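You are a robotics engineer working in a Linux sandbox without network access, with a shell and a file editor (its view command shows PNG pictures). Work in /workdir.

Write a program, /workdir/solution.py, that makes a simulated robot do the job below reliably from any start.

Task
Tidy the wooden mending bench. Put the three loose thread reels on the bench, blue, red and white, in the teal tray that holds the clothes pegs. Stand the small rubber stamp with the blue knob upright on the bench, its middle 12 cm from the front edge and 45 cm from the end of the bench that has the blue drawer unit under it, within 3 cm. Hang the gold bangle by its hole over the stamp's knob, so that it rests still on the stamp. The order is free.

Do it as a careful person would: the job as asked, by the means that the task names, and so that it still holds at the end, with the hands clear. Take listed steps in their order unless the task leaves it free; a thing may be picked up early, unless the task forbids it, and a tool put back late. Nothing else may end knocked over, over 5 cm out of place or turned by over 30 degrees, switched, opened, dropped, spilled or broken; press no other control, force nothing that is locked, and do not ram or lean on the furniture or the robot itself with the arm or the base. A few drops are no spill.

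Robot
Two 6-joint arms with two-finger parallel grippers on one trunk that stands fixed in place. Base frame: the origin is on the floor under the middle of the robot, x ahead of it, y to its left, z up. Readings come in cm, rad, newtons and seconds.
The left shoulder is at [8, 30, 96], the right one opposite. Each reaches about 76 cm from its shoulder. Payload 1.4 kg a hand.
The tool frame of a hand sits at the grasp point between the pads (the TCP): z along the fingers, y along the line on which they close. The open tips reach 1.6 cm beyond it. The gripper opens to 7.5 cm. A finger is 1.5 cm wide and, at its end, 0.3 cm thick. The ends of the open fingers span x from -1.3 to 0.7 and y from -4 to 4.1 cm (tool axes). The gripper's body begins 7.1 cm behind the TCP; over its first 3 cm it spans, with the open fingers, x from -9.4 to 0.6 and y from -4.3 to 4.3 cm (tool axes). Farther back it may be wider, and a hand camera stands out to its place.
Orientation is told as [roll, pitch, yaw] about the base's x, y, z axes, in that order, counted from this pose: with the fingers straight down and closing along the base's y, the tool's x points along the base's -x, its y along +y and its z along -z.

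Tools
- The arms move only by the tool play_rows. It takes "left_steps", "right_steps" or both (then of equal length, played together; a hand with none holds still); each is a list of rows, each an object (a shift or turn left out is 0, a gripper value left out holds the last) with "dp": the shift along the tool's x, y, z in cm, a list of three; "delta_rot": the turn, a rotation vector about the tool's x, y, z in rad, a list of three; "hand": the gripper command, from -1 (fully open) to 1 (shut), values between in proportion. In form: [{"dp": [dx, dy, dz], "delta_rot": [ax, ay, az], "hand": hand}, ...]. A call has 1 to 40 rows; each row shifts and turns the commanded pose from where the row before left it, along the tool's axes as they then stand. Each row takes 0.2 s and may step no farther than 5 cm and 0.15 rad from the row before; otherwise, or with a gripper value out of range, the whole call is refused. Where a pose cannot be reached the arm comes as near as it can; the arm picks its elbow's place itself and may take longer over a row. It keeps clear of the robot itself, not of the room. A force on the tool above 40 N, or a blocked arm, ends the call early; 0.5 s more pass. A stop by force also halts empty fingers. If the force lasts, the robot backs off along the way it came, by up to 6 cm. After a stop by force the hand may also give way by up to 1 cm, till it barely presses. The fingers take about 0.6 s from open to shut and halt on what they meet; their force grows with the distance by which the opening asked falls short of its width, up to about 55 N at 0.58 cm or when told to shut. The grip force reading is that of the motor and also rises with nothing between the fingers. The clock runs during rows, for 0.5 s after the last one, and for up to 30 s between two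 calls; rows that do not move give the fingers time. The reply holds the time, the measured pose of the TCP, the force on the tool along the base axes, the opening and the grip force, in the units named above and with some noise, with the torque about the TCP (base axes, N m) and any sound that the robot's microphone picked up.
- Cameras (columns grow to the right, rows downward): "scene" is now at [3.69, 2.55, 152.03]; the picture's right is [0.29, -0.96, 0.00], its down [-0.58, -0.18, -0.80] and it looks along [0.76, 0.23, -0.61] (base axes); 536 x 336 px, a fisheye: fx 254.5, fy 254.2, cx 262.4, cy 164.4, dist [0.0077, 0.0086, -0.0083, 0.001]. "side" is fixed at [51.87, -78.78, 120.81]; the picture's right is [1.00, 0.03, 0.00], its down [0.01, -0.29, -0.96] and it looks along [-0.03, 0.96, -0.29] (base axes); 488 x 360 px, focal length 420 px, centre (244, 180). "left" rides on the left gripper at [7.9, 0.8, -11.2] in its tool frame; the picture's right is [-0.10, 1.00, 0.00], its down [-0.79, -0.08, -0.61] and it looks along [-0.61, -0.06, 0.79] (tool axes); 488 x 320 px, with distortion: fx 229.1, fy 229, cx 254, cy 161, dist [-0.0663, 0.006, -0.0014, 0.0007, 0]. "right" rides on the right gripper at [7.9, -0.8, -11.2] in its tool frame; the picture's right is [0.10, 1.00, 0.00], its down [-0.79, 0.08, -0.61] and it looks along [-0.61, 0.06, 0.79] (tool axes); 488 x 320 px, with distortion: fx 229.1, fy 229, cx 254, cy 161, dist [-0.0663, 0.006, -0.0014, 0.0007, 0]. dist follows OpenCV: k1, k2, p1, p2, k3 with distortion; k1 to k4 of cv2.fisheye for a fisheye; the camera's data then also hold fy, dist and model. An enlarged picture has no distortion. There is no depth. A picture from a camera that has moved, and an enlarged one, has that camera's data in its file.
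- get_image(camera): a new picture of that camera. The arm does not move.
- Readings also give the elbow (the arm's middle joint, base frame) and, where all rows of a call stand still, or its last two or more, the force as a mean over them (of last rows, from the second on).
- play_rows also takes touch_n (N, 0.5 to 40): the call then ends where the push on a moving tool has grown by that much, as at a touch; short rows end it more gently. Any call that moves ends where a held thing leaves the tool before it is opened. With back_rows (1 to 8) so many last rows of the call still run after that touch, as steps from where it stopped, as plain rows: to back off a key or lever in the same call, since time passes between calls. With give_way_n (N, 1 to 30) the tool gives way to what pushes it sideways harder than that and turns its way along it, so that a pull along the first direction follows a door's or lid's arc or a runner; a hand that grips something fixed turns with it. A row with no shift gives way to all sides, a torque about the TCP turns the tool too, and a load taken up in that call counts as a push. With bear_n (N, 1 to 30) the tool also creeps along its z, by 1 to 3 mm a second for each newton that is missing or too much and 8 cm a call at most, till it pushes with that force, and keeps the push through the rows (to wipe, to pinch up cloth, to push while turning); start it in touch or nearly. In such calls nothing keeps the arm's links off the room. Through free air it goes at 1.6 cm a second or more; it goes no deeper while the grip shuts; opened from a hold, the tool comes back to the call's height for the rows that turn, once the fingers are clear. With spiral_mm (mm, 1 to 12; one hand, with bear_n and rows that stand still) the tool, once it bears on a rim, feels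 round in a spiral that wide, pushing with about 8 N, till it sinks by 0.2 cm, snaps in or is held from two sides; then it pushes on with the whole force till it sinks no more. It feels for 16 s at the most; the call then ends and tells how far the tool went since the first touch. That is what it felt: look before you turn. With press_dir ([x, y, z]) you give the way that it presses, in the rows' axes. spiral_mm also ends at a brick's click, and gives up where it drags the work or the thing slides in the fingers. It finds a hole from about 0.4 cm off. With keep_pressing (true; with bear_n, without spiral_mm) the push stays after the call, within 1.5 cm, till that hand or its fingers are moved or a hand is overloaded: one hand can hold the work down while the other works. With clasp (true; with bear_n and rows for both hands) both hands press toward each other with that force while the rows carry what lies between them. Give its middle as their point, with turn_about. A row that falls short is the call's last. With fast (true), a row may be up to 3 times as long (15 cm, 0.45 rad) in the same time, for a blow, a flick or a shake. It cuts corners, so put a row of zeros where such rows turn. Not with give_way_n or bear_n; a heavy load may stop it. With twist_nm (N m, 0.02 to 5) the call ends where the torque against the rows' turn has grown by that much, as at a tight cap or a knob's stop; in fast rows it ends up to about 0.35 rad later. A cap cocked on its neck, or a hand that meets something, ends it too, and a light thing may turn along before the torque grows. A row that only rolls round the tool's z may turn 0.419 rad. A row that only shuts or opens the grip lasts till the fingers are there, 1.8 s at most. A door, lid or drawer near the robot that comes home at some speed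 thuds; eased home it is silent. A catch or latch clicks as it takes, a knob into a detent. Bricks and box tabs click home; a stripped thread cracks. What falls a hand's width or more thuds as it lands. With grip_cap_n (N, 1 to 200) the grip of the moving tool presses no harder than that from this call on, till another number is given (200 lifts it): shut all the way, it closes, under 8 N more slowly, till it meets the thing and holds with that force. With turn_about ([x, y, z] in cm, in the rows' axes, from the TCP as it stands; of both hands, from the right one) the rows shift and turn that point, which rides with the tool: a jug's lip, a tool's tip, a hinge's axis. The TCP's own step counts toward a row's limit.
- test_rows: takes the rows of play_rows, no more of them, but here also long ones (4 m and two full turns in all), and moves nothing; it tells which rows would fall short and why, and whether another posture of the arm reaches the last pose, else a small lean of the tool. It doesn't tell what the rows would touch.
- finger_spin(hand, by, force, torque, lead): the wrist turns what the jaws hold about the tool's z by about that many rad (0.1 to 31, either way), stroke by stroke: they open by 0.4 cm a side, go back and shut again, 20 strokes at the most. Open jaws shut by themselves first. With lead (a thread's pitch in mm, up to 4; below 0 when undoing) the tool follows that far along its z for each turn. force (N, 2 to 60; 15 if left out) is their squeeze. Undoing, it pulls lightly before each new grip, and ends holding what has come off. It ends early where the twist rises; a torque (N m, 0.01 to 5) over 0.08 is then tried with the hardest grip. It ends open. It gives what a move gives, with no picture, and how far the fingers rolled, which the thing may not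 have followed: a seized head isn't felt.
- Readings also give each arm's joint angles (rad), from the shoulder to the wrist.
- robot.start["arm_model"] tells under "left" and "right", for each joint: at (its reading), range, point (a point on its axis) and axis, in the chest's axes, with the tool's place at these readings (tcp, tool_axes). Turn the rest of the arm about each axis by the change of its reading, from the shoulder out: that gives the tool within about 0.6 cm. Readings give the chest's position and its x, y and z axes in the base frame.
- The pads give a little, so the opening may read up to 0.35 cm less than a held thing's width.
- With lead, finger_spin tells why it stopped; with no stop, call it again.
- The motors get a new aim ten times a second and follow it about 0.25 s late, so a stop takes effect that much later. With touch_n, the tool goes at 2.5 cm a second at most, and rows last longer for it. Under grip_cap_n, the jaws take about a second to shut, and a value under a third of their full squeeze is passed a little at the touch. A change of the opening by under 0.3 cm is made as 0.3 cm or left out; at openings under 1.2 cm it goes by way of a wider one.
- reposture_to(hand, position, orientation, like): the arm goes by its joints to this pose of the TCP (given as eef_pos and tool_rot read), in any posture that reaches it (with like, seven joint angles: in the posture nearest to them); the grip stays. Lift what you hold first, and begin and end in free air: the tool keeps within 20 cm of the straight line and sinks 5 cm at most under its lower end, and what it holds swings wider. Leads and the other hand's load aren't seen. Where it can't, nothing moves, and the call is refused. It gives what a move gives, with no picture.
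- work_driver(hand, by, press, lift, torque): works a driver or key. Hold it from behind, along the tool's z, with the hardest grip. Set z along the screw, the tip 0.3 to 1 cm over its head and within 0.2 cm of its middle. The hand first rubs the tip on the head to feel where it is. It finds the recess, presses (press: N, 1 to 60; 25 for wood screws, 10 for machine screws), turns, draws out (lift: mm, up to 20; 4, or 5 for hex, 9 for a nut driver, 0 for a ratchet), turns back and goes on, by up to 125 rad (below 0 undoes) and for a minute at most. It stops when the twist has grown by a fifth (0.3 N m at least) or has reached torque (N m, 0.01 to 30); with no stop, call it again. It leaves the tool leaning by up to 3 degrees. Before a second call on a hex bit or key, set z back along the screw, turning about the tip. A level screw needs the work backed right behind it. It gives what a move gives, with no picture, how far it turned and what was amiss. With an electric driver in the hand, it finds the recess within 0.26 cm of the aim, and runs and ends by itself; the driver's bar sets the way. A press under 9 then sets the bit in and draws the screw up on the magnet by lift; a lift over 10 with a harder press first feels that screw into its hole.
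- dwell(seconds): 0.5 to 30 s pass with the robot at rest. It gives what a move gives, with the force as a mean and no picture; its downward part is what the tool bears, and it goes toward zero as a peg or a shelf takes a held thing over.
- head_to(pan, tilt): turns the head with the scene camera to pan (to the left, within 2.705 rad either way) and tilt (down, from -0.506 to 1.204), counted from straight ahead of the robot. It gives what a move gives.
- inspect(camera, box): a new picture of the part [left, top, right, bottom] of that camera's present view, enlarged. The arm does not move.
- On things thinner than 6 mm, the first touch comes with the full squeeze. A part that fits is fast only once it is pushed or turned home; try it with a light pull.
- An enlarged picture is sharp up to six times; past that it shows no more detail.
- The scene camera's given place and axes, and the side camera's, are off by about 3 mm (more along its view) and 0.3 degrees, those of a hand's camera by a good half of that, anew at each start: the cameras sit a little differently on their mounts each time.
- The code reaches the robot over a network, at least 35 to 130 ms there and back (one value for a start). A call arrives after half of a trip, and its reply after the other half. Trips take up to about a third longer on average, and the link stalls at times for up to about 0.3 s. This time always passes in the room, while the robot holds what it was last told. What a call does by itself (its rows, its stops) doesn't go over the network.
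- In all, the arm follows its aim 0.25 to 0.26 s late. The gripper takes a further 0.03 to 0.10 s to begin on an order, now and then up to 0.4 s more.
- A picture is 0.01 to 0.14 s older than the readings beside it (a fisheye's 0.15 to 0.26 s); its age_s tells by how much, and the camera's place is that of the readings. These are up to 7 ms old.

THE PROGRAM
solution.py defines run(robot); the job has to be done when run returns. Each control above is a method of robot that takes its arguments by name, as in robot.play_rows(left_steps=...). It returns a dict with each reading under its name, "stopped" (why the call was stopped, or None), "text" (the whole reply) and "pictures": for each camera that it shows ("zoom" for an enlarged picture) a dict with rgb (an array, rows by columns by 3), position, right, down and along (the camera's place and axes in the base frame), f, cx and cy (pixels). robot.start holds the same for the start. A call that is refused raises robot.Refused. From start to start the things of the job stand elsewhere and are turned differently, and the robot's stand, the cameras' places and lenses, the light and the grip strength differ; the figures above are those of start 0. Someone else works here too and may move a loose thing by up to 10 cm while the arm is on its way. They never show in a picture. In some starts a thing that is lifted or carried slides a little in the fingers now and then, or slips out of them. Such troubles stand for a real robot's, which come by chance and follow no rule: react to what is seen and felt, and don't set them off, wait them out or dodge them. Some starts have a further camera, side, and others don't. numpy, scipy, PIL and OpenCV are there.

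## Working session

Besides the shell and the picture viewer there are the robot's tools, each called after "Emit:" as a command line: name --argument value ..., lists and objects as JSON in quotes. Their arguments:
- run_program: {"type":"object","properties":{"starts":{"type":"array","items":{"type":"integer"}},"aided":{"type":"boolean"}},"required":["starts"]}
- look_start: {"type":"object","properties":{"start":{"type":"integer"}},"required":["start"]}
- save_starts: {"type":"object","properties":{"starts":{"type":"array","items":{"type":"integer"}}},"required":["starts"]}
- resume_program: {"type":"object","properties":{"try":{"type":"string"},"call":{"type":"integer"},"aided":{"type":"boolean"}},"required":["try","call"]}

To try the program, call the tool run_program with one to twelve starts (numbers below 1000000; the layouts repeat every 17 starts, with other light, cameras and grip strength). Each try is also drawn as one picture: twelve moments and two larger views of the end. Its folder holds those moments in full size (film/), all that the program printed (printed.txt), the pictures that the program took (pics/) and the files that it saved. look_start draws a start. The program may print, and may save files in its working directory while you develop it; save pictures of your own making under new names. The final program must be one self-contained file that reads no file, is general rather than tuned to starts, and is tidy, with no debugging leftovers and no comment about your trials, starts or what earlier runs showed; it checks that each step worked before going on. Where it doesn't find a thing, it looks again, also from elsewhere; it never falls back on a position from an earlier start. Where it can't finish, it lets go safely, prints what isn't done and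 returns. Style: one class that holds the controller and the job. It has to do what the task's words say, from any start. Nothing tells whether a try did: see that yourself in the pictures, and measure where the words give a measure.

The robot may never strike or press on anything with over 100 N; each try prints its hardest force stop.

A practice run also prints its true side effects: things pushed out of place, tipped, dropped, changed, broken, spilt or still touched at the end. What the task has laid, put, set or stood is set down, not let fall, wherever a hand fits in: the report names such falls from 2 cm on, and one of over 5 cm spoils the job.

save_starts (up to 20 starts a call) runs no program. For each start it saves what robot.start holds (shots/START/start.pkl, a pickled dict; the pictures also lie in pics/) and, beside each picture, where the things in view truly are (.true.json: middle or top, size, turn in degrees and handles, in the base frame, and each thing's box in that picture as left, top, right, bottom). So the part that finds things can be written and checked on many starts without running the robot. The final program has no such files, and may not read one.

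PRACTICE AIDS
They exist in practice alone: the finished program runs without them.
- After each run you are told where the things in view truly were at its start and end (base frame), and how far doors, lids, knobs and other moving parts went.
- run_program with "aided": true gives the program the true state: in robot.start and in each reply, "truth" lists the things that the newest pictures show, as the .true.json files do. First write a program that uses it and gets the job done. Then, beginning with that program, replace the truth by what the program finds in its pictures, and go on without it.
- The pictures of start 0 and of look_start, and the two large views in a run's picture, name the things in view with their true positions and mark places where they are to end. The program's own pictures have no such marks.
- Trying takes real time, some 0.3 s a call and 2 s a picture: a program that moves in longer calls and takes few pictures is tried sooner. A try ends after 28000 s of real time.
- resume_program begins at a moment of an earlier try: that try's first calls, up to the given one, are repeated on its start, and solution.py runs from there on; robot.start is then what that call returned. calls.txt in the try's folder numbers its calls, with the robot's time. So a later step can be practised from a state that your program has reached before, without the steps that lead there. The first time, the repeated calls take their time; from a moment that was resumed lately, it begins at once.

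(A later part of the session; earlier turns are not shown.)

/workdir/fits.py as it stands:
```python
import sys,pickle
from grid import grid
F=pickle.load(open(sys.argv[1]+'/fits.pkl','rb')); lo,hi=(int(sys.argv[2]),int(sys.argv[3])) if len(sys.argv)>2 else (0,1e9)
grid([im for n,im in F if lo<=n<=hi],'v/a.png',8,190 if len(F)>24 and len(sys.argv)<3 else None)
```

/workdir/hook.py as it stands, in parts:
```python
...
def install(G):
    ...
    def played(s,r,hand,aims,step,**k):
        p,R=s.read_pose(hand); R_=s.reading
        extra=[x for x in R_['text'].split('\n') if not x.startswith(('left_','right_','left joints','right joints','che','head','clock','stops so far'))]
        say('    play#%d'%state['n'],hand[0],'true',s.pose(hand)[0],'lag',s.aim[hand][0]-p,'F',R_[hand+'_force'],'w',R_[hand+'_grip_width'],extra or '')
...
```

```bash
cd /workdir && cut -c1-210 runs/009_start0/log.txt | sed -n 1,150p
```

```text
    play#1 l true [ 25.25  43.94 105.  ] lag [-0.25  0.06  0.  ] F [3.4, 1.4, 2.8] w 7.5 ["left joints allow a turn about the tool's z of: [2.094, -2.269]"]
    play#2 r true [ 24.97 -44.09 104.71] lag [0.03 0.09 0.29] F [-0.2, 1.2, -4.5] w 7.5 ["right joints allow a turn about the tool's z of: [2.269, -2.094]"]
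goal [50.16  4.78 86.  ] [1.   0.01 0.  ]
  survey#7 tray[ 50.69 -21.7   88.  ]0.62 stam[61.25  2.74 89.8 ]0.75 bang[47.55 18.72 86.5 ]0.59 blue[44.47 -6.2  88.  ]0.55 red [42.    3.37 88.  ]0.49 whit[50.62 -4.29 88.  ]0.62
PLAN#8 red reel [42.    3.37 88.  ] ('right', 3.1, 'z', array([ 0.38,  0.36, -0.85]), array([41.84,  3.22, 88.87]))
    play#9 r true [33.48 -4.67 97.42] lag [0.29 0.41 0.08] F [-3.0, -3.2, -1.2] w 7.5 ["right joints allow a turn about the tool's z of: [2.094, -2.094]"]
   open#10 r 4.75 -> 4.71 0.0 [33.61 -4.45 97.52] 
  survey#11 tray? stam[61.27  2.73 89.8 ]0.65 bang[47.54 18.71 86.5 ]0.57 blue? red [42.    3.43 88.  ]0.46 whit?
   fit#12 red reel 0.68 off [-0.76  0.06  0.03] rot [ 1.69 -0.21  0.56]
   error r [-0.46 -0.34  0.27] [ 1.01  0.16 -0.28]
    play#13 r true [40.86  2.23 93.56] lag [-0.12 -0.03 -0.55] F [0.8, 0.5, 2.2] w 4.71 ["right joints allow a turn about the tool's z of: [2.094, -2.094]"]
   fit#14 red reel 0.60 off [ 0.11 -0.25  0.04] rot [ 0.91 -0.7   0.19]
   error r [-0.55 -0.09  0.37] [ 0.87  0.55 -0.4 ]
    play#15 r true [40.62  2.18 92.54] lag [-0.   -0.01 -0.09] F [1.5, 1.2, 1.2] w 4.71 ["right joints allow a turn about the tool's z of: [2.094, -2.094]"]
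    play#16 r true [40.55  2.03 92.53] lag [0.19 0.17 0.46] F [-1.8, -2.3, -1.2] w 4.71 ["right joints allow a turn about the tool's z of: [2.094, -2.094]"]
    play#17 r true [40.86  2.3  93.43] lag [0.08 0.08 0.03] F [-2.9, -2.9, -0.4] w 4.71 ["right joints allow a turn about the tool's z of: [2.094, -2.094]"]
    play#18 r true [40.8   2.28 93.18] lag [-0.06 -0.08 -0.18] F [1.7, 1.5, 1.6] w 4.71 ["right joints allow a turn about the tool's z of: [2.094, -2.094]"]
    play#19 r true [41.86  3.29 90.12] lag [-0.02 -0.07 -0.52] F [-0.4, 1.4, 2.4] w 4.71 ["right joints allow a turn about the tool's z of: [2.094, -2.094]"]
    play#20 r true [41.83  3.24 89.79] lag [-0.   -0.08 -0.53] F [-0.4, 0.2, 1.9] w 4.71 ["right joints allow a turn about the tool's z of: [2.094, -2.094]"]
   fit#21 red reel 0.73 off [ 0.19 -0.15  0.04] rot [ 0.75 -0.28 -0.15]
   error r [-0.5   0.15  0.38] [ 0.82  0.87 -0.55]
    play#22 r true [41.89  3.24 89.04] lag [-0.05 -0.1  -0.7 ] F [0.3, 0.4, 2.2] w 4.71 ["right joints allow a turn about the tool's z of: [2.094, -2.094]"]
    play#23 r true [41.86  3.18 88.78] lag [-0.07 -0.06 -0.61] F [0.5, 2.5, 2.9] w 4.71 ["right joints allow a turn about the tool's z of: [2.094, -2.094]"]
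   open#24 r 0 -> 2.6 15.7 [41.86  3.22 88.55] 
    play#25 r true [41.59  2.94 89.56] lag [0.27 0.28 1.17] F [-2.3, -1.0, -2.3] w 2.6 ["right joints allow a turn about the tool's z of: [2.094, -2.094]"]
    play#26 r true [41.9   3.33 91.12] lag [0.23 0.17 0.79] F [-1.1, -1.9, -2.5] w 2.6 ["right joints allow a turn about the tool's z of: [2.094, -2.094]"]
   fit#27 red reel 0.79 off [ 0.13  0.12 -0.03] rot [-0.75 -1.15 -0.09]
   load [-0.01  0.01  0.68] up [0.   0.03 1.  ]
   drop [ 54.01 -23.77  87.4 ] [ 53.64 -23.85  89.97] [ 0.52  0.09 -0.85] 1.8
    play#28 r true [ 53.78 -23.94  95.28] lag [-0.14  0.1  -0.7 ] F [-0.2, 0.6, 1.5] w 2.6 ["right joints allow a turn about the tool's z of: [2.094, -2.094]"]
  survey#29 tray[ 50.78 -21.87  88.  ]0.58 stam[61.24  2.74 89.8 ]0.74 bang[47.54 18.71 86.5 ]0.58 blue[44.48 -6.2  88.  ]0.55 red ? whit[50.63 -4.28 88.  ]0.62
   fit#30 red reel 0.75 off [-0.02  0.01  0.  ] rot [-0.47 -0.49 -0.03]
   load [0.   0.03 0.67] up [-0.02  0.01  1.  ]
   drop [ 54.01 -23.77  87.4 ] [ 53.67 -23.86  89.97] [ 0.51  0.1  -0.85] 1.9
    play#31 r true [ 53.57 -23.85  94.55] lag [-0.04  0.08 -0.67] F [0.2, 0.5, 2.6] w 2.6 ["right joints allow a turn about the tool's z of: [2.094, -2.094]"]
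   fit#32 red reel 0.59 off [ 0.09  0.06 -0.04] rot [-0.09 -0.08 -0.61]
   load [-0.06  0.07  0.76] up [-0.01  0.    1.  ]
   drop [ 54.01 -23.77  87.4 ] [ 53.58 -23.92  90.02] [ 0.51  0.11 -0.85] 1.7
    play#33 r true [ 53.52 -23.88  91.46] lag [ 0.06 -0.05 -0.61] F [0.2, 0.4, 2.8] w 2.6 ["right joints allow a turn about the tool's z of: [2.094, -2.094]"]
    play#34 r true [ 53.61 -23.96  90.77] lag [ 0.03 -0.01 -0.66] F [0.9, 1.7, 1.0] w 2.6 ["right joints allow a turn about the tool's z of: [2.094, -2.094]"]
    play#35 r true [ 53.6  -23.97  89.93] lag [-0.02  0.04 -0.66] F [-0.3, -0.1, 2.1] w 2.6 ["right joints allow a turn about the tool's z of: [2.094, -2.094]"]
   open#36 r 4.15 -> 4.2 0.1 [ 53.59 -23.95  89.93] 
    play#37 r true [ 53.33 -23.95  90.85] lag [0.25 0.02 0.87] F [0.4, 0.4, -1.9] w 4.2 ["right joints allow a turn about the tool's z of: [2.094, -2.094]"]
    play#38 r true [ 53.56 -23.96  91.75] lag [0.28 0.03 0.84] F [-0.5, 0.6, -2.3] w 4.2 ["right joints allow a turn about the tool's z of: [2.094, -2.094]"]
    play#39 r true [ 53.66 -23.91  94.82] lag [ 0.21 -0.01  0.94] F [-0.3, 0.4, -1.7] w 4.2 ["right joints allow a turn about the tool's z of: [2.094, -2.094]"]
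PLAN#39 blue reel [44.48 -6.2  88.  ] ('right', 3.9, 'z', array([ 0.37,  0.23, -0.9 ]), array([44.29, -6.32, 88.89]))
    play#40 r true [ 35.38 -12.11  97.57] lag [-0.44  0.01 -0.07] F [2.4, 0.2, 1.2] w 4.2 ["right joints allow a turn about the tool's z of: [2.094, -2.094]"]
   open#41 r 4.75 -> 4.79 0.0 [ 35.38 -12.14  97.56] 
  survey#42 tray? stam[61.24  2.74 89.8 ]0.73 bang[47.53 18.69 86.5 ]0.57 blue[44.47 -6.18 88.  ]0.55 red ? whit[50.62 -4.27 88.  ]0.61
   fit#43 blue reel 0.57 off [-0.38  0.38 -0.29] rot [ 0.38 -0.3  -0.16]
   error r [-0.73 -0.24  0.17] [ 1.26  0.81 -0.38]
    play#44 r true [43.06 -7.08 93.56] lag [-0.05 -0.02 -0.55] F [1.4, 0.5, 2.6] w 4.79 ["right joints allow a turn about the tool's z of: [2.094, -2.094]"]
   fit#45 blue reel 0.52 off [ 0.08 -0.24  0.17] rot [ 0.15 -0.46  0.45]
   error r [-0.72 -0.02  0.36] [ 1.05  1.   -0.39]
    play#46 r true [44.23 -6.3  89.81] lag [ 0.06 -0.02 -0.56] F [-2.1, -0.9, 1.2] w 4.79 ["right joints allow a turn about the tool's z of: [2.094, -2.094]"]
   fit#47 blue reel 0.54 off [ 0.16 -0.16  0.  ] rot [ 0.28 -0.09  0.12]
   error r [-0.68  0.2   0.34] [ 0.97  1.11 -0.48]
    play#48 r true [44.39 -6.14 88.94] lag [-0.04 -0.19 -0.6 ] F [-0.3, 0.3, 1.6] w 4.79 ["right joints allow a turn about the tool's z of: [2.094, -2.094]"]
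    play#49 r true [44.22 -6.38 88.41] lag [ 0.03 -0.13 -0.12] F [1.5, 1.1, 1.4] w 4.79 ["right joints allow a turn about the tool's z of: [2.094, -2.094]"]
    play#50 r true [44.04 -6.43 88.36] lag [0.28 0.11 0.53] F [-1.8, 0.1, -1.5] w 4.79 ["right joints allow a turn about the tool's z of: [2.094, -2.094]"]
   open#51 r 0 -> 2.53 16.3 [44.03 -6.49 88.54] 
    play#52 r true [43.84 -6.51 90.22] lag [0.19 0.19 0.85] F [0.2, 0.0, -2.1] w 2.53 ["right joints allow a turn about the tool's z of: [2.094, -2.094]"]
   fit#53 blue reel 0.71 off [0.01 0.01 0.05] rot [-0.28 -1.31 -0.51]
   load [-0.29  0.02  0.68] up [-0.02  0.01  1.  ]
   drop [ 53.9  -15.48  87.4 ] [ 53.43 -15.76  89.9 ] [ 0.35  0.21 -0.91] 2.4
    play#54 r true [ 53.45 -15.66  95.17] lag [-0.02 -0.11 -0.67] F [5.6, 0.9, 2.2] w 2.53 ["right joints allow a turn about the tool's z of: [2.269, -1.92]"]
  survey#55 tray[ 50.86 -21.86  88.  ]0.56 stam[61.26  2.75 89.8 ]0.74 bang[47.55 18.72 86.5 ]0.58 blue? red [ 53.74 -23.44  89.32]0.45 whit[50.64 -4.28 88.  ]0.62
   fit#56 blue reel 0.79 off [ 0.05 -0.02 -0.14] rot [-0.02  0.84 -0.32]
   load [-0.27 -0.02  0.82] up [ 0.01 -0.    1.  ]
   drop [ 53.9  -15.48  87.4 ] [ 53.37 -15.74  90.03] [ 0.37  0.21 -0.91] 1.9
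    play#57 r true [ 53.2  -15.77  93.28] lag [ 0.15 -0.08  0.67] F [4.6, 1.8, 0.6] w 2.53 ["right joints allow a turn about the tool's z of: [2.269, -1.92]"]
    play#58 r true [ 53.49 -15.57  95.02] lag [ 0.03 -0.17  0.28] F [-1.9, -1.3, -1.0] w 2.53 ["right joints allow a turn about the tool's z of: [2.269, -1.92]"]
    play#59 r true [ 53.31 -15.77  94.27] lag [ 0.06 -0.15  0.36] F [6.7, 2.3, 2.1] w 2.53 ["right joints allow a turn about the tool's z of: [2.269, -1.92]"]
    play#60 r true [ 53.2  -15.72  94.26] lag [ 0.23 -0.02  0.72] F [-1.6, 0.0, -1.3] w 2.53 ["right joints allow a turn about the tool's z of: [2.269, -1.92]"]
   fit#61 blue reel 0.84 off [0.04 0.11 0.1 ] rot [-0.1  -0.36 -0.54]
   load [-0.39  0.05  0.77] up [0.01 0.   1.  ]
   drop [ 53.9  -15.48  87.4 ] [ 53.27 -15.74  89.94] [ 0.4   0.14 -0.91] 2.0
    play#62 r true [ 53.18 -15.84  91.14] lag [0.08 0.11 0.29] F [4.8, 0.4, 0.6] w 2.53 ["right joints allow a turn about the tool's z of: [2.094, -2.094]"]
    play#63 r true [ 53.06 -15.79  91.15] lag [0.29 0.16 0.56] F [-3.3, -1.5, -1.8] w 2.53 ["right joints allow a turn about the tool's z of: [2.094, -2.094]"]
    play#64 r true [ 53.39 -15.68  91.86] lag [0.17 0.11 0.14] F [-2.2, -2.0, -1.0] w 2.53 ["right joints allow a turn about the tool's z of: [2.094, -2.094]"]
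    play#65 r true [ 53.22 -15.73  91.3 ] lag [ 0.05 -0.    0.13] F [4.3, -0.4, -0.1] w 2.53 ["right joints allow a turn about the tool's z of: [2.094, -2.094]"]
    play#66 r true [ 53.27 -15.81  90.69] lag [ 0.06  0.07 -0.05] F [4.0, 0.4, 0.8] w 2.53 ["right joints allow a turn about the tool's z of: [2.094, -2.094]"]
    play#67 r true [ 53.32 -15.71  90.12] lag [ 0.01  0.05 -0.34] F [2.3, 0.5, 1.8] w 2.53 ["right joints allow a turn about the tool's z of: [2.094, -2.094]"]
    play#68 r true [ 53.38 -15.71  89.93] lag [-0.11 -0.02 -0.42] F [4.4, 0.2, 2.8] w 2.53 ["right joints allow a turn about the tool's z of: [2.094, -2.094]"]
   open#69 r 4.15 -> 4.13 0.1 [ 53.39 -15.73  89.94] 
    play#70 r true [ 53.01 -15.88  90.77] lag [0.26 0.15 0.95] F [-0.4, 1.6, -2.2] w 4.13 ["right joints allow a turn about the tool's z of: [2.094, -2.094]"]
    play#71 r true [ 53.51 -15.68  92.47] lag [0.14 0.1  0.21] F [-1.5, -0.8, -2.0] w 4.13 ["right joints allow a turn about the tool's z of: [2.094, -2.094]"]
    play#72 r true [ 53.17 -15.81  94.19] lag [0.23 0.08 0.94] F [-0.2, -0.4, -1.5] w 4.13 ["right joints allow a turn about the tool's z of: [2.094, -2.094]"]
PLAN#72 white reel [50.64 -4.28 88.  ] ('right', 3.4, 'z', array([ 0.45,  0.26, -0.85]), array([50.45, -4.39, 88.87]))
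    play#73 r true [40.81 -9.91 97.34] lag [0.11 0.03 0.15] F [2.5, 2.7, 1.3] w 4.13 ["right joints allow a turn about the tool's z of: [2.094, -2.094]"]
   open#74 r 4.75 -> 4.73 0.1 [40.82 -9.91 97.32] 
  survey#75 tray? stam[61.24  2.75 89.8 ]0.72 bang[47.52 18.71 86.5 ]0.56 blue? red ? whit[50.63 -4.25 88.  ]0.60
   fit#76 white reel 0.61 off [-0.31  0.18 -0.  ] rot [ 0.11 -0.18 -0.02]
   error r [-0.82 -0.04  0.43] [ 1.22  1.08 -0.36]
    play#77 r true [49.35 -5.23 93.84] lag [-0.19  0.1  -0.84] F [1.1, -0.5, 1.7] w 4.73 ["right joints allow a turn about the tool's z of: [2.094, -2.094]"]
   fit#78 white reel 0.56 off [ 0.17 -0.1   0.12] rot [-0.11 -0.25 -0.07]
   error r [-0.68  0.11  0.49] [ 1.03  1.23 -0.32]
    play#79 r true [49.07 -5.2  92.8 ] lag [-0.11  0.16 -0.63] F [1.5, 0.1, 2.6] w 4.73 ["right joints allow a turn about the tool's z of: [2.094, -2.094]"]
    play#80 r true [50.12 -4.55 89.2 ] lag [ 0.33  0.33 -0.07] F [-4.3, -2.2, -0.4] w 4.73 ["right joints allow a turn about the tool's z of: [2.094, -2.094]"]
    play#81 r true [50.72 -4.22 90.11] lag [ 0.06  0.16 -0.33] F [-8.2, -5.3, -1.8] w 4.73 ["right joints allow a turn about the tool's z of: [2.094, -2.094]"]
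    play#82 r true [50.54 -4.41 89.63] lag [-0.08  0.02 -0.2 ] F [2.6, 1.1, 1.2] w 4.73 ["right joints allow a turn about the tool's z of: [2.094, -2.094]"]
   fit#83 white reel 0.70 off [ 0.08 -0.09  0.07] rot [-0.59  1.01 -0.13]
   error r [-0.61  0.23  0.53] [ 0.94  0.79 -0.35]
    play#84 r true [50.4  -4.47 89.03] lag [ 0.06  0.09 -0.36] F [-2.6, -1.4, 0.4] w 4.73 ["right joints allow a turn about the tool's z of: [2.094, -2.094]"]
    play#85 r true [50.36 -4.45 88.86] lag [ 0.15  0.16 -0.35] F [-3.4, -2.5, -0.7] w 4.73 ["right joints allow a turn about the tool's z of: [2.094, -2.094]"]
   open#86 r 0 -> 2.53 16.3 [50.53 -4.35 88.88] 
    play#87 r true [50.3  -4.51 89.99] lag [0.2  0.21 1.07] F [-0.6, 0.2, -1.2] w 2.53 ["right joints allow a turn about the tool's z of: [2.094, -2.094]"]
    play#88 r true [50.6  -4.36 91.34] lag [0.12 0.22 0.8 ] F [-0.1, -1.3, -1.6] w 2.53 ["right joints allow a turn about the tool's z of: [2.094, -2.094]"]
   fit#89 white reel 0.62 off [-0.1   0.02  0.09] rot [-6.14  5.08  0.62]
   load [0.37 0.07 0.69] up [0.1  0.12 0.99]
   drop [ 50.71 -26.36  87.4 ] [ 50.6  -26.51  90.17] [ 0.59  0.24 -0.77] 1.6
    play#90 r true [ 50.49 -26.64  94.93] lag [ 0.11  0.13 -0.17] F [-4.4, -0.3, -1.4] w 2.53 ["right joints allow a turn about the tool's z of: [2.269, -1.745]"]
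  survey#91 tray[ 50.7 -21.8  88. ]0.60 stam[61.24  2.74 89.8 ]0.74 bang[47.53 18.72 86.5 ]0.58 blue[ 53.68 -15.44  89.39]0.70 red [ 53.8  -23.41  89.32]0.68 whit?
   fit#92 white reel 0.41 off [ 1.31  0.57 -0.8 ] rot [-0.31  0.84 -0.12]
   load [-0.22  0.16  2.22] up [0.01 0.01 1.  ]
   drop [ 50.71 -26.36  87.4 ] [ 49.15 -26.8   90.94] [ 0.63  0.12 -0.76] 1.4
    play#93 r true [ 49.13 -26.89  95.33] lag [0.02 0.1  0.2 ] F [1.5, -0.2, -0.7] w 2.53 ["right joints allow a turn about the tool's z of: [2.094, -2.094]"]
   fit#94 white reel 0.37 off [ 0.14  0.03 -0.04] rot [-1.15  0.28 -0.18]
   load [-0.31  0.17  2.34] up [0.02 0.02 1.  ]
   drop [ 50.71 -26.36  87.4 ] [ 49.01 -26.89  90.96] [ 0.64  0.15 -0.76] 1.4
    play#95 r true [ 49.05 -26.81  92.95] lag [-0.04 -0.08 -0.48] F [-1.2, -0.3, 0.5] w 2.53 ["right joints allow a turn about the tool's z of: [2.094, -2.094]"]
    play#96 r true [ 48.96 -26.98  92.4 ] lag [ 0.01  0.01 -0.41] F [2.3, 1.0, 3.3] w 2.53 ["right joints allow a turn about the tool's z of: [2.094, -2.094]"]
    play#97 r true [ 49.11 -26.95  91.87] lag [-0.09  0.06 -0.61] F [-0.7, 0.0, 2.3] w 2.53 ["right joints allow a turn about the tool's z of: [2.094, -2.094]"]
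    play#98 r true [ 48.92 -26.9   91.57] lag [ 0.01  0.07 -0.51] F [-0.3, 0.3, 1.9] w 2.53 ["right joints allow a turn about the tool's z of: [2.094, -2.094]"]
    play#99 r true [ 49.08 -26.91  90.89] lag [-0.06  0.09 -0.54] F [-0.3, 0.3, 0.9] w 2.53 ["right joints allow a turn about the tool's z of: [2.094, -2.094]"]
   open#100 r 4.15 -> 4.15 0.1 [ 49.01 -26.84  90.72] 
    play#101 r true [ 48.81 -26.83  91.87] lag [0.21 0.01 0.64] F [0.8, 0.3, -1.7] w 4.15 ["right joints allow a turn about the tool's z of: [2.094, -2.094]"]
    play#102 r true [ 48.99 -26.91  92.42] lag [0.23 0.07 0.73] F [-1.4, 0.6, -2.8] w 4.15 ["right joints allow a turn about the tool's z of: [2.094, -2.094]"]
    play#103 r true [ 49.04 -26.86  95.74] lag [0.2  0.09 0.7 ] F [-0.3, 0.1, -1.6] w 4.15 ["right joints allow a turn about the tool's z of: [2.094, -2.094]"]
PLAN#103 stamp [61.24  2.74 89.8 ] ('left', 3.6, 'z', array([ 0.67, -0.33, -0.66]), array([61.09,  2.81, 91.71]))
    play#104 r true [ 24.92 -44.06 104.64] lag [0.08 0.06 0.35] F [0.9, 1.0, -2.3] w 4.15 ["right joints allow a turn about the tool's z of: [2.443, -1.92]"]
    play#105 l true [50.97  8.06 97.49] lag [ 0.26 -0.38  0.11] F [-4.5, 1.9, -1.2] w 7.5 ["left joints allow a turn about the tool's z of: [2.094, -2.094]"]
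   open#106 l 5.25 -> 5.42 0.1 [51.15  7.8  97.68] 
  survey#107 tray[ 50.68 -21.7   88.  ]0.62 stam[61.03  2.69 89.8 ]0.75 bang? blue[ 53.69 -15.44  89.39]0.69 red [ 53.79 -23.41  89.32]0.66 whit[ 48.67 -27.64  88.  ]0.46
   fit#108 stamp 0.66 off [-0.03 -0.48 -0.73] rot [ 1.44  1.89 -1.3 ]
   error l [-0.08  0.28 -0.59] [-0.6  -1.38 -0.91]
    play#109 l true [59.82  3.54 97.49] lag [-0.08 -0.06 -0.89] F [-2.8, 1.5, 0.6] w 5.42 ["left joints allow a turn about the tool's z of: [2.094, -2.094]"]
   fit#110 stamp 0.63 off [ 0.34 -0.06 -0.14] rot [ 0.18 -0.58 -1.78]
   error l [ 0.    0.21 -0.91] [-0.44 -1.1  -1.06]
    play#111 l true [59.81  3.51 96.77] lag [-0.07 -0.1  -1.07] F [0.0, 0.2, 2.0] w 5.42 ["left joints allow a turn about the tool's z of: [2.094, -2.094]"]
    play#112 l true [61.12  2.85 92.57] lag [-0.03 -0.14 -1.04] F [2.4, -1.1, 1.8] w 5.42 ["left joints allow a turn about the tool's z of: [2.094, -2.094]"]
   fit#113 stamp 0.51 off [-0.17  0.11  0.12] rot [ 0.81  1.68 -1.23]
   error l [-0.02  0.19 -0.71] [-0.43 -1.89 -1.06]
    play#114 l true [61.09  2.8  91.48] lag [-0.04  0.01 -0.82] F [-10.8, 5.8, -0.6] w 5.42 ["left joints allow a turn about the tool's z of: [2.094, -2.094]"]
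    play#115 l true [61.13  2.87 92.24] lag [-0.08 -0.04 -0.53] F [-4.3, 2.6, -0.9] w 5.42 ["left joints allow a turn about the tool's z of: [2.094, -2.094]"]
    play#116 l true [61.16  2.86 92.03] lag [-0.16 -0.09 -0.86] F [-5.1, 2.5, -0.5] w 5.42 ["left joints allow a turn about the tool's z of: [2.094, -2.094]"]
   open#117 l 0 -> 3.03 16.2 [61.18  2.81 91.85] 
    play#118 l true [60.96  2.98 93.46] lag [ 0.05 -0.18  0.59] F [-2.3, 1.7, -1.8] w 3.03 ["left joints allow a turn about the tool's z of: [2.094, -2.094]"]
   fit#119 stamp 0.52 off [ 0.34 -0.11 -0.08] rot [-0.32 -0.05 -2.56]
   load [1.33 0.01 1.72] up [ 0.02 -0.01  1.  ]
```

```bash
cd /workdir && python fits.py runs/009_start0 && cat t6.py grid.py
```

```text
import pickle
from job import *
np.set_printoptions(precision=1,suppress=True,linewidth=200)
def jac(model,q):
    used=np.any(model['axis'],axis=1); zero,pts,ax=(np.array(model[k],float)[used] for k in('at','point','axis')); ax=unit(ax); q=np.array(q)[used]
    R=np.eye(3);t=np.zeros(3);L=[]
    for i in range(6):
        L.append((R@ax[i],R@pts[i]+t)); R=R@turn((q[i]-zero[i])*ax[i]); t=L[-1][1]-R@pts[i]
    tip=R@model['tcp']+t
    return np.array([np.r_[np.cross(a,tip-o),a] for a,o in L]).T,q
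for run in('009_start6','009_start0'):
  start,calls=pickle.load(open(f'runs/{run}/calls.pkl','rb'))
  J=BenchJob.__new__(BenchJob); J.reading=start; aim={h:J.read_pose(h) for h in SIDE}; last={h:jac(start['arm_model'][h],start[h+'_joint angles'])[1] for h in SIDE}; D={h:[] for h in SIDE}
  for i,(n,k,r) in enumerate(calls):
    if n!='play_rows': continue
    h='left' if 'left_steps' in k else 'right'; p,R=aim[h]
    for row in k[h+'_steps']: p=p+R@row.get('dp',[0,0,0]); R=R@turn(row.get('delta_rot',[0,0,0]))
    aim[h]=p,R; J.reading=r; m,M=J.read_pose(h); Jm,q=jac(start['arm_model'][h],r[h+'_joint angles'])
    lag=np.linalg.solve(Jm,np.r_[p-m,turn_of(R@M.T)]); dq=q-last[h]; last[h]=q
    if run=='009_start6' and 14<i<44: print(i+1,len(k[h+'_steps']),'dq',dq*1000,'lag',lag*1000)
    if apart(m,m*0)>0 and np.abs(dq).max()<.3: D[h].append(np.r_[dq,lag]*1000)
  for h in SIDE:
    A=np.array(D[h]); print(run,h,[(round(A[A[:,j]>4,6+j].mean()),round(A[A[:,j]>4,6+j].std()),round(A[A[:,j]<-4,6+j].mean()),round(A[A[:,j]<-4,6+j].std())) for j in range(6)])
import sys, cv2, numpy as np
def grid(files,out,cols=3,cell=None):
    ims=[cv2.imread(f) if isinstance(f,str) else f for f in files]
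    if cell: ims=[cv2.resize(i,None,fx=cell/max(i.shape[:2]),fy=cell/max(i.shape[:2]),interpolation=cv2.INTER_AREA) for i in ims]
    H=max(i.shape[0] for i in ims); W=max(i.shape[1] for i in ims)
    cs=[]
    for f,i in zip(files,ims):
        c=np.zeros((H,W,3),np.uint8); c[:i.shape[0],:i.shape[1]]=i
        if isinstance(f,str): cv2.putText(c,f.split('/')[-1][:-4],(4,14),0,0.45,(0,255,255),1)
        cs.append(c)
    while len(cs)%cols: cs.append(np.zeros_like(cs[0]))
    cv2.imwrite(out,np.vstack([np.hstack(cs[i:i+cols]) for i in range(0,len(cs),cols)]))
if __name__=='__main__':
    grid(sys.argv[3:],sys.argv[1],int(sys.argv[2]))
```

View /workdir/v/a.png

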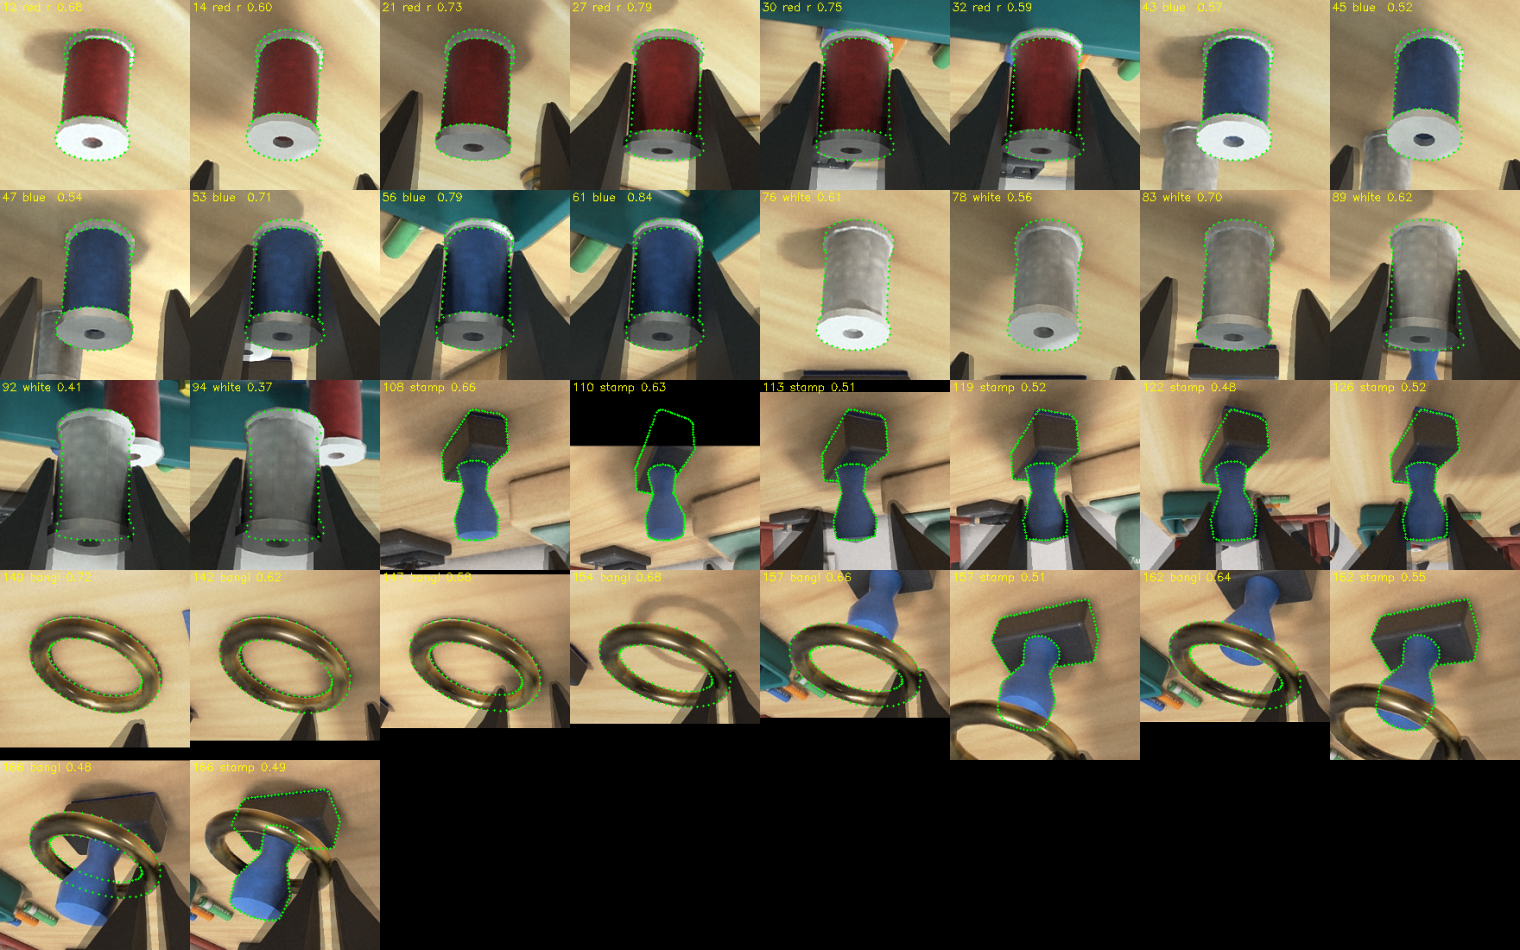

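```bash
cd /workdir && python t6.py; sed -i "s/'left joints','right joints',/'left joints','right joints','left joints allow','right joints allow',/" hook.py; python - <<'E'
import pickle
s,c=pickle.load(open('/workdir/runs/009_start0/calls.pkl','rb'))
print(c[20-1][2]['text']); print(c[20-1][2].keys())
E
```

```text
16 2 dq [  1.   0. -18.  17.   0.   0.] lag [ 0.1 -3.1 -9.8  6.3 -7.6  0.4]
17 4 dq [ -1.  65.   4. -71.   0.   0.] lag [ -1.9  16.1 -19.1   0.5 -11.   -2.9]
19 4 dq [  1.  16.   0. -33.   0.   2.] lag [-0.5 14.3  3.8 -8.1 -8.8 -1.4]
20 3 dq [  0.   1.  47. -34.   0.   0.] lag [ -0.9  -2.6   9.7 -11.1 -10.1  -1.7]
21 3 dq [  0.  -1. -14.  20.   0.   0.] lag [ 1.6 -5.4 -3.1 -0.6 -6.6  0.3]
22 1 dq [ 0.  0. -2.  5. -7.  0.] lag [ 1.5 -7.   1.5 -7.7 -0.3 -0.5]
23 3 dq [  0.  -9. -43.  63.   0.  -2.] lag [  0.  -18.  -10.1   5.1  -1.9  -2.5]
24 2 dq [ -1.  -2. -53.  36.   0.   0.] lag [ 1.2 -8.  -4.2  6.2 -1.1 -1.6]
26 16 dq [-547. -202.  185.   -3.  -31.   -8.] lag [-2.5 10.6  2.5 -0.8 -4.9  1.4]
29 2 dq [-1. 15.  4.  0. -4.  0.] lag [ -3.1  14.5 -16.2   6.4  -8.9   0.1]
30 2 dq [  0.  11. -40.  24.   0.   0.] lag [ -3.2  14.9 -17.3  13.   -6.7   1.6]
31 2 dq [ 0.  0.  8. -2.  0.  0.] lag [-2.8  4.4  0.3 -1.1 -6.7  0.4]
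33 4 dq [   0.    5.  108. -111.    0.    0.] lag [-3.8 12.7  0.4 -4.7 -7.1  0.3]
34 2 dq [ 0.  9.  0. -4.  0.  0.] lag [ -4.3   8.5   6.7 -13.8  -5.9   0.8]
35 3 dq [ -2.   3.  13. -22.   0.   0.] lag [ -4.4  10.4  16.2 -18.1  -7.1  -0.9]
36 2 dq [  0.   2.  22. -21.   0.   0.] lag [ -3.8   6.9  11.4 -13.9  -6.7  -0.4]
37 3 dq [ 2. -2. -8. 19.  0.  0.] lag [-3.1  2.8 -6.  -1.4 -6.5  0.2]
38 2 dq [  0.   0. -18.   9.   0.   0.] lag [-2.9  9.6 -3.4 -1.9 -6.3  0.3]
39 5 dq [  0.   2.  35. -39.   0.   0.] lag [-2.9 10.9  5.5 -9.9 -6.8 -0.5]
40 2 dq [  0.   2.   5. -10.   0.   0.] lag [ -2.4  12.9   7.6 -11.   -6.5  -0.1]
41 1 dq [ 0.  0.  4. -4.  2.  0.] lag [-2.9 12.1  5.6 -7.3 -7.1  0.3]
42 6 dq [  1.  -4. -47.  67.   2.   0.] lag [ -2.4 -10.8  -3.2   0.1  -3.1  -1. ]
43 3 dq [ -1.  -1. -32.  26.   0.   0.] lag [-2.1 -6.7 -4.5  2.2 -2.8 -0.8]
44 4 dq [  1.  -4. -94. 104.   0.   0.] lag [ -2.4 -17.3  -6.7   6.2  -3.1  -0.9]
clock: 28.1
left_eef_pos: [25.21, 43.9, 104.95]
left_tool_rot: [0.002, -0.298, 0.501]
left_force: [1.8, 0.7, 1.4]
left_wrist_torque: [0.01, 0.02, 0.01]
left_grip_width: 7.5
left_grasp_force: 0.0
left_joint angles: [-0.628, -0.201, 0.0, 1.716, 1.33, 1.534, -0.12]
left_elbow: [3.38, 28.11, 121.9]
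right_eef_pos: [41.28, 2.85, 89.8]
right_tool_rot: [0.016, -0.569, 0.74]
right_force: [-0.4, 0.2, 1.9]
right_wrist_torque: [-0.06, 0.04, 0.02]
right_grip_width: 4.71
right_grasp_force: 0.1
right_joint angles: [0.745, 0.501, 0.0, 1.581, 0.49, 1.557, 0.003]
right_elbow: [16.79, -20.09, 119.2]
right joints allow a turn about the tool's z of: [2.094, -2.094]
chest position: [-0.01, 0.0, 96.01]
chest axes: [[1.0, 0.0, 0.0], [0.0, 1.0, 0.0], [0.0, 0.0, 1.0]]
head pan, tilt: [0.0, 0.899]
dict_keys(['stopped', 'text', 'clock', 'left_eef_pos', 'left_tool_rot', 'left_force', 'left_wrist_torque', 'left_grip_width', 'left_grasp_force', 'left_joint angles', 'left_elbow', 'right_eef_pos', 'right_tool_rot', 'right_force', 'right_wrist_torque', 'right_grip_width', 'right_grasp_force', 'right_joint angles', 'right_elbow', "right joints allow a turn about the tool's z of", 'chest position', 'chest axes', 'head pan, tilt', 'pictures'])/workdir/t6.py:23: RuntimeWarning: Mean of empty slice.
  A=np.array(D[h]); print(run,h,[(round(A[A[:,j]>4,6+j].mean()),round(A[A[:,j]>4,6+j].std()),round(A[A[:,j]<-4,6+j].mean()),round(A[A[:,j]<-4,6+j].std())) for j in range(6)])
numpy/_core/_methods.py:144: RuntimeWarning: invalid value encountered in scalar divide
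  ret = ret.dtype.type(ret / rcount)
Traceback (most recent call last):
  File "/workdir/t6.py", line 23, in <module>
    A=np.array(D[h]); print(run,h,[(round(A[A[:,j]>4,6+j].mean()),round(A[A[:,j]>4,6+j].std()),round(A[A[:,j]<-4,6+j].mean()),round(A[A[:,j]<-4,6+j].std())) for j in range(6)])
                                                                                               ~~~~~^^^^^^^^^^^^^^^^^^^^^^^^^
ValueError: cannot convert float NaN to integer
```

```bash
cd /workdir && cut -c1-210 runs/009_start0/log.txt | sed 's/\["[lr].*joints allow.*//' | sed -n 150,230p; ls runs/009_start0 runs/009_start0/pics | head -80 | tr '\n' ' '
```

```text
   load [1.33 0.01 1.72] up [ 0.02 -0.01  1.  ]
   drop [50.16  4.78 86.  ] [50.03  5.2  91.93] [ 0.19 -0.73 -0.65] 0.8
    play#120 l true [50.14  5.07 93.37] lag [-0.11  0.12  0.76] F [4.2, -2.3, -0.6] w 3.03 
  survey#121 tray[ 50.69 -21.71  88.  ]0.62 stam? bang[47.57 18.76 86.5 ]0.57 blue[ 53.7  -15.44  89.39]0.69 red [ 53.81 -23.41  89.32]0.66 whit[ 48.67 -27.64  88.  ]0.46
   fit#122 stamp 0.48 off [ 0.09 -0.76 -0.3 ] rot [-9.03 -3.65 -2.33]
   load [ 1.06 -0.1   2.49] up [-0.05  0.15  0.99]
   drop [50.16  4.78 86.  ] [50.1   5.56 92.39] [ 0.14 -0.62 -0.77] 0.8
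    play#123 l true [49.85  5.9  95.52] lag [ 0.14 -0.22 -0.16] F [-6.1, 2.3, -1.7] w 3.03 
    play#124 l true [50.12  5.55 94.96] lag [ 0.12 -0.19 -0.53] F [-2.2, 1.6, -0.1] w 3.03 
    play#125 l true [50.05  5.66 94.36] lag [ 0.05 -0.1  -0.3 ] F [0.6, 0.5, 1.3] w 3.03 
   fit#126 stamp 0.52 off [0.   0.1  0.03] rot [5.33 2.13 0.71]
   load [ 1.12 -0.07  2.4 ] up [ 0.04 -0.09  1.  ]
   drop [50.16  4.78 86.  ] [49.99  5.69 92.28] [ 0.18 -0.69 -0.7 ] 0.8
    play#127 l true [49.97  5.61 92.76] lag [ 0.03 -0.02  0.72] F [5.7, -2.4, 0.4] w 3.03 
    play#128 l true [49.83  5.83 93.23] lag [ 0.19 -0.14  1.29] F [-0.1, 0.4, -2.4] w 3.03 
    play#129 l true [50.14  5.64 94.11] lag [ 0.05 -0.09  0.96] F [-0.9, -0.6, -2.7] w 3.03 
    play#130 l true [49.9   5.74 93.06] lag [ 0.1  -0.05  0.72] F [4.4, -2.0, 0.2] w 3.03 
    play#131 l true [50.09  5.71 92.34] lag [-0.01 -0.07 -0.16] F [0.7, -0.7, 0.7] w 3.03 
    play#132 l true [50.08  5.67 92.23] lag [-0.1  -0.05 -0.2 ] F [4.5, -1.3, 2.4] w 3.03 
   open#133 l 4.65 -> 4.62 0.1 [50.06  5.63 92.24] 
    play#134 l true [49.92  5.66 93.25] lag [ 0.07 -0.04  0.79] F [-1.3, 0.9, -1.9] w 4.62 
    play#135 l true [50.11  5.61 94.18] lag [ 0.03 -0.02  0.65] F [-1.2, 0.3, -1.8] w 4.62 
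    play#136 l true [50.05  5.7  96.94] lag [ 0.02 -0.07  0.95] F [-4.2, 0.3, -3.0] w 4.62 
PLAN#136 bangle [47.57 18.76 86.5 ] ('left', 1.9, 'z', array([ 0.36, -0.33, -0.87]), array([48.16, 22.15, 87.8 ]))
    play#137 l true [40.38 29.43 97.44] lag [-0.36  0.12  0.05] F [3.7, -0.6, 1.0] w 4.62 
   open#138 l 2.6 -> 2.53 0.1 [40.2  29.4  97.38] 
  survey#139 tray[ 50.68 -21.7   88.  ]0.61 stam[49.84  5.71 89.74]0.67 bang[47.53 18.72 86.5 ]0.59 blue[ 53.65 -15.44  89.39]0.70 red [ 53.79 -23.42  89.32]0.66 whit[ 48.66 -27.66  88.  ]0.45
   fit#140 bangle 0.72 off [ 0.19 -0.11  0.43] rot [-0.41 -0.67  0.06]
   error l [ 0.21  0.29 -0.49] [-0.64 -1.39 -1.08]
    play#141 l true [47.01 23.12 90.57] lag [ 0.04  0.04 -0.58] F [1.8, 1.5, 1.3] w 2.53 
   fit#142 bangle 0.62 off [-0.17 -0.01 -0.16] rot [-0.34 -0.06  0.04]
   error l [ 0.01  0.29 -0.58] [-0.76 -1.48 -1.08]
    play#143 l true [47.04 23.14 90.04] lag [ 0.01  0.06 -0.62] F [1.1, 0.6, 1.6] w 2.53 
    play#144 l true [47.69 22.16 88.35] lag [ 0.48 -0.01 -0.27] F [-5.5, 2.0, -0.5] w 2.53 
    play#145 l true [48.55 22.13 88.93] lag [ 0.09  0.01 -0.24] F [-6.8, 0.1, -1.4] w 2.53 
    play#146 l true [48.27 22.17 88.58] lag [-0.11 -0.01 -0.13] F [3.2, -0.3, 0.4] w 2.53 
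   fit#147 bangle 0.58 off [0.01 0.09 0.03] rot [-0.57 -0.34 -0.46]
   error l [ 0.    0.21 -0.53] [-0.9  -1.29 -1.04]
    play#148 l true [48.2  22.11 88.25] lag [-0.15  0.04 -0.58] F [2.4, -0.4, 3.0] w 2.52 
    play#149 l true [48.2  22.16 88.22] lag [-0.18  0.04 -1.01] F [2.9, 0.7, 5.7] w 2.52 
    play#150 l true [48.19 22.15 88.21] lag [-0.22  0.   -1.43] F [1.1, 0.8, 7.6] w 2.52 
   open#151 l 0 -> 0.85 20.3 [48.4  22.19 88.01] 
    play#152 l true [47.56 22.31 89.32] lag [ 0.42 -0.13  0.9 ] F [0.3, 0.2, -2.4] w 0.85 
    play#153 l true [48.68 22.2  91.21] lag [ 0.14 -0.14 -0.11] F [-3.2, -0.7, -1.4] w 0.85 
   fit#154 bangle 0.68 off [ 0.77 -0.25 -0.21] rot [-1.27 -0.94  0.06]
   load [ 0.33 -3.04  2.66] up [0.01 0.02 1.  ]
   drop [49.84  5.71 88.5 ] [50.47  9.3  90.78] [ 0.32 -0.36 -0.88] 0.2
    play#155 l true [50.37  9.34 97.76] lag [ 0.1  -0.04 -0.38] F [0.8, -0.4, 0.6] w 0.85 
  survey#156 tray[ 50.68 -21.7   88.  ]0.62 stam[49.85  5.71 89.74]0.64 bang? blue[ 53.68 -15.45  89.39]0.69 red [ 53.79 -23.41  89.32]0.66 whit[ 48.66 -27.65  88.  ]0.45
   fit#157 bangle 0.66 off [-0.08  0.08  0.1 ] rot [0.18 0.66 0.43]
   load [ 0.38 -3.03  2.52] up [ 0.01 -0.    1.  ]
   fit#157 stamp 0.51 off [ 0.05 -0.04 -0.02] rot [-0.44 -0.5  -1.1 ]
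   error l [ 0.01  0.21 -0.57] [-0.99 -1.04 -1.07]
   drop [49.84  5.71 88.5 ] [50.54  9.22 90.68] [ 0.33 -0.37 -0.87] 0.2
    play#158 l true [50.58  9.3  96.82] lag [ 0.07 -0.12  0.08] F [0.8, -0.3, -0.6] w 0.85 
    play#159 l true [50.4   9.28 96.87] lag [ 0.14 -0.18  0.48] F [-3.0, 1.4, -2.7] w 0.85 
    play#160 l true [50.67  9.14 97.98] lag [ 0.   -0.09 -0.22] F [-5.3, 2.2, -2.9] w 0.85 
    play#161 l true [50.45  9.28 96.73] lag [ 0.09 -0.06  0.33] F [0.6, -0.4, -0.7] w 0.85 
   fit#162 bangle 0.64 off [ 0.11 -0.1  -0.25] rot [ 2.07 -1.66  3.38]
   load [ 0.36 -3.01  2.8 ] up [-0.02 -0.04  1.  ]
   fit#162 stamp 0.55 off [-0.01  0.04  0.09] rot [-0.36 -0.48 -1.09]
   error l [ 0.01  0.19 -0.47] [-1.05 -0.83 -1.12]
   drop [49.84  5.71 88.5 ] [50.55  9.37 90.77] [ 0.3  -0.4  -0.87] 0.3
    play#163 l true [50.64  9.31 92.75] lag [-0.01  0.06 -0.48] F [0.5, -0.5, 2.2] w 0.85 
    play#164 l true [50.46  9.4  92.02] lag [ 0.07  0.04 -0.22] F [0.4, -0.3, 0.6] w 0.85 
    play#165 l true [50.32  9.45 92.05] lag [ 0.3  -0.08  0.22] F [-4.6, 1.3, -2.7] w 0.85 
   fit#166 bangle 0.48 off [-0.07  0.09 -0.02] rot [ 0.25  1.21 -0.01]
   load [ 0.45 -2.96  2.76] up [ 0.03 -0.01  1.  ]
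   fit#166 stamp 0.49 off [ 0.14 -0.04 -0.05] rot [ 0.35 -0.22 -0.57]
   error l [ 0.12  0.16 -0.56] [-0.87 -0.74 -1.19]
   drop [49.84  5.71 88.5 ] [50.57  9.3  90.79] [ 0.32 -0.41 -0.86] 0.3
    play#167 l true [50.93  9.18 92.  ] lag [-0.06  0.04 -0.51] F [1.0, 0.4, 1.0] w 0.85 
    play#168 l true [50.39  9.39 90.86] lag [ 0.13 -0.06  0.12] F [3.3, -2.0, 0.5] w 0.85 
    play#169 l true [50.47  9.34 91.26] lag [ 0.23 -0.11  0.36] F [-2.5, 0.4, -2.1] w 0.85 
    play#170 l true [50.61  9.27 91.61] lag [ 0.2  -0.09  0.25] F [-3.5, 1.7, -2.6] w 0.85 
    play#171 l true [50.51  9.34 90.79] lag [ 0.07 -0.05 -0.09] F [2.4, -1.1, 0.2] w 0.85 
   open#172 l 1.9 -> 1.96 0.0 [50.56  9.34 90.59] 
    play#173 l true [50.49  9.3  91.95] lag [ 0.09 -0.01  0.55] F [-2.3, 0.8, -1.5] w 1.96 
    play#174 l true [50.93 10.48 95.46] lag [-0.03  0.03  0.68] F [-1.5, -0.5, -2.1] w 1.96 
    play#175 l true [ 24.96  43.83 104.94] lag [0.04 0.17 0.06] F [-0.2, -2.3, -2.7] w 1.96 
  survey#179 tray[ 50.68 -21.7   88.  ]0.61 stam[49.85  5.7  89.74]0.55 bang? blue[ 53.69 -15.45  89.39]0.69 red [ 53.8  -23.42  89.32]0.66 whit[ 48.67 -27.64  88.  ]0.46
runs/009_start0: calls.pkl calls.txt film film.png fits.pkl log.txt pics printed.txt solution.py  runs/009_start0/pics: 000_left.json 000_left.png 000_right.json 000_right.png 000_scene.json 000_scene.png 000_side.json 000_side.png 006_scene.json 006_scene.png 007_zoom.json 007_zoom.png 008_zoom.json 008_zoom.png 009_zoom.json 009_zoom.png 013_zoom.json 013_zoom.png 014_zoom.json 014_zoom.png 016_zoom.json 016_zoom.png 025_zoom.json 025_zoom.png 032_zoom.json 032_zoom.png 034_zoom.json 034_zoom.png 035_zoom.json 035_zoom.png 038_zoom.json 038_zoom.png 051_zoom.json 051_zoom.png 052_zoom.json 052_zoom.png 054_zoom.json 054_zoom.png 056_zoom.json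 056_zoom.png 063_zoom.json 063_zoom.png 066_zoom.json 066_zoom.png 067_zoom.json 067_zoom.png 072_zoom.json 072_zoom.png 090_zoom.json 090_zoom.png 091_zoom.json 091_zoom.png 093_zoom.json 093_zoom.png 099_zoom.json 099_zoom.png 106_zoom.json 106_zoom.png 109_zoom.json 109_zoom.png 110_zoom.json 110_zoom.png 112_zoom.json 112_zoom.png 128_zoom.json 128_zoom.png 129_zoom.json 129_zoom.png 
```

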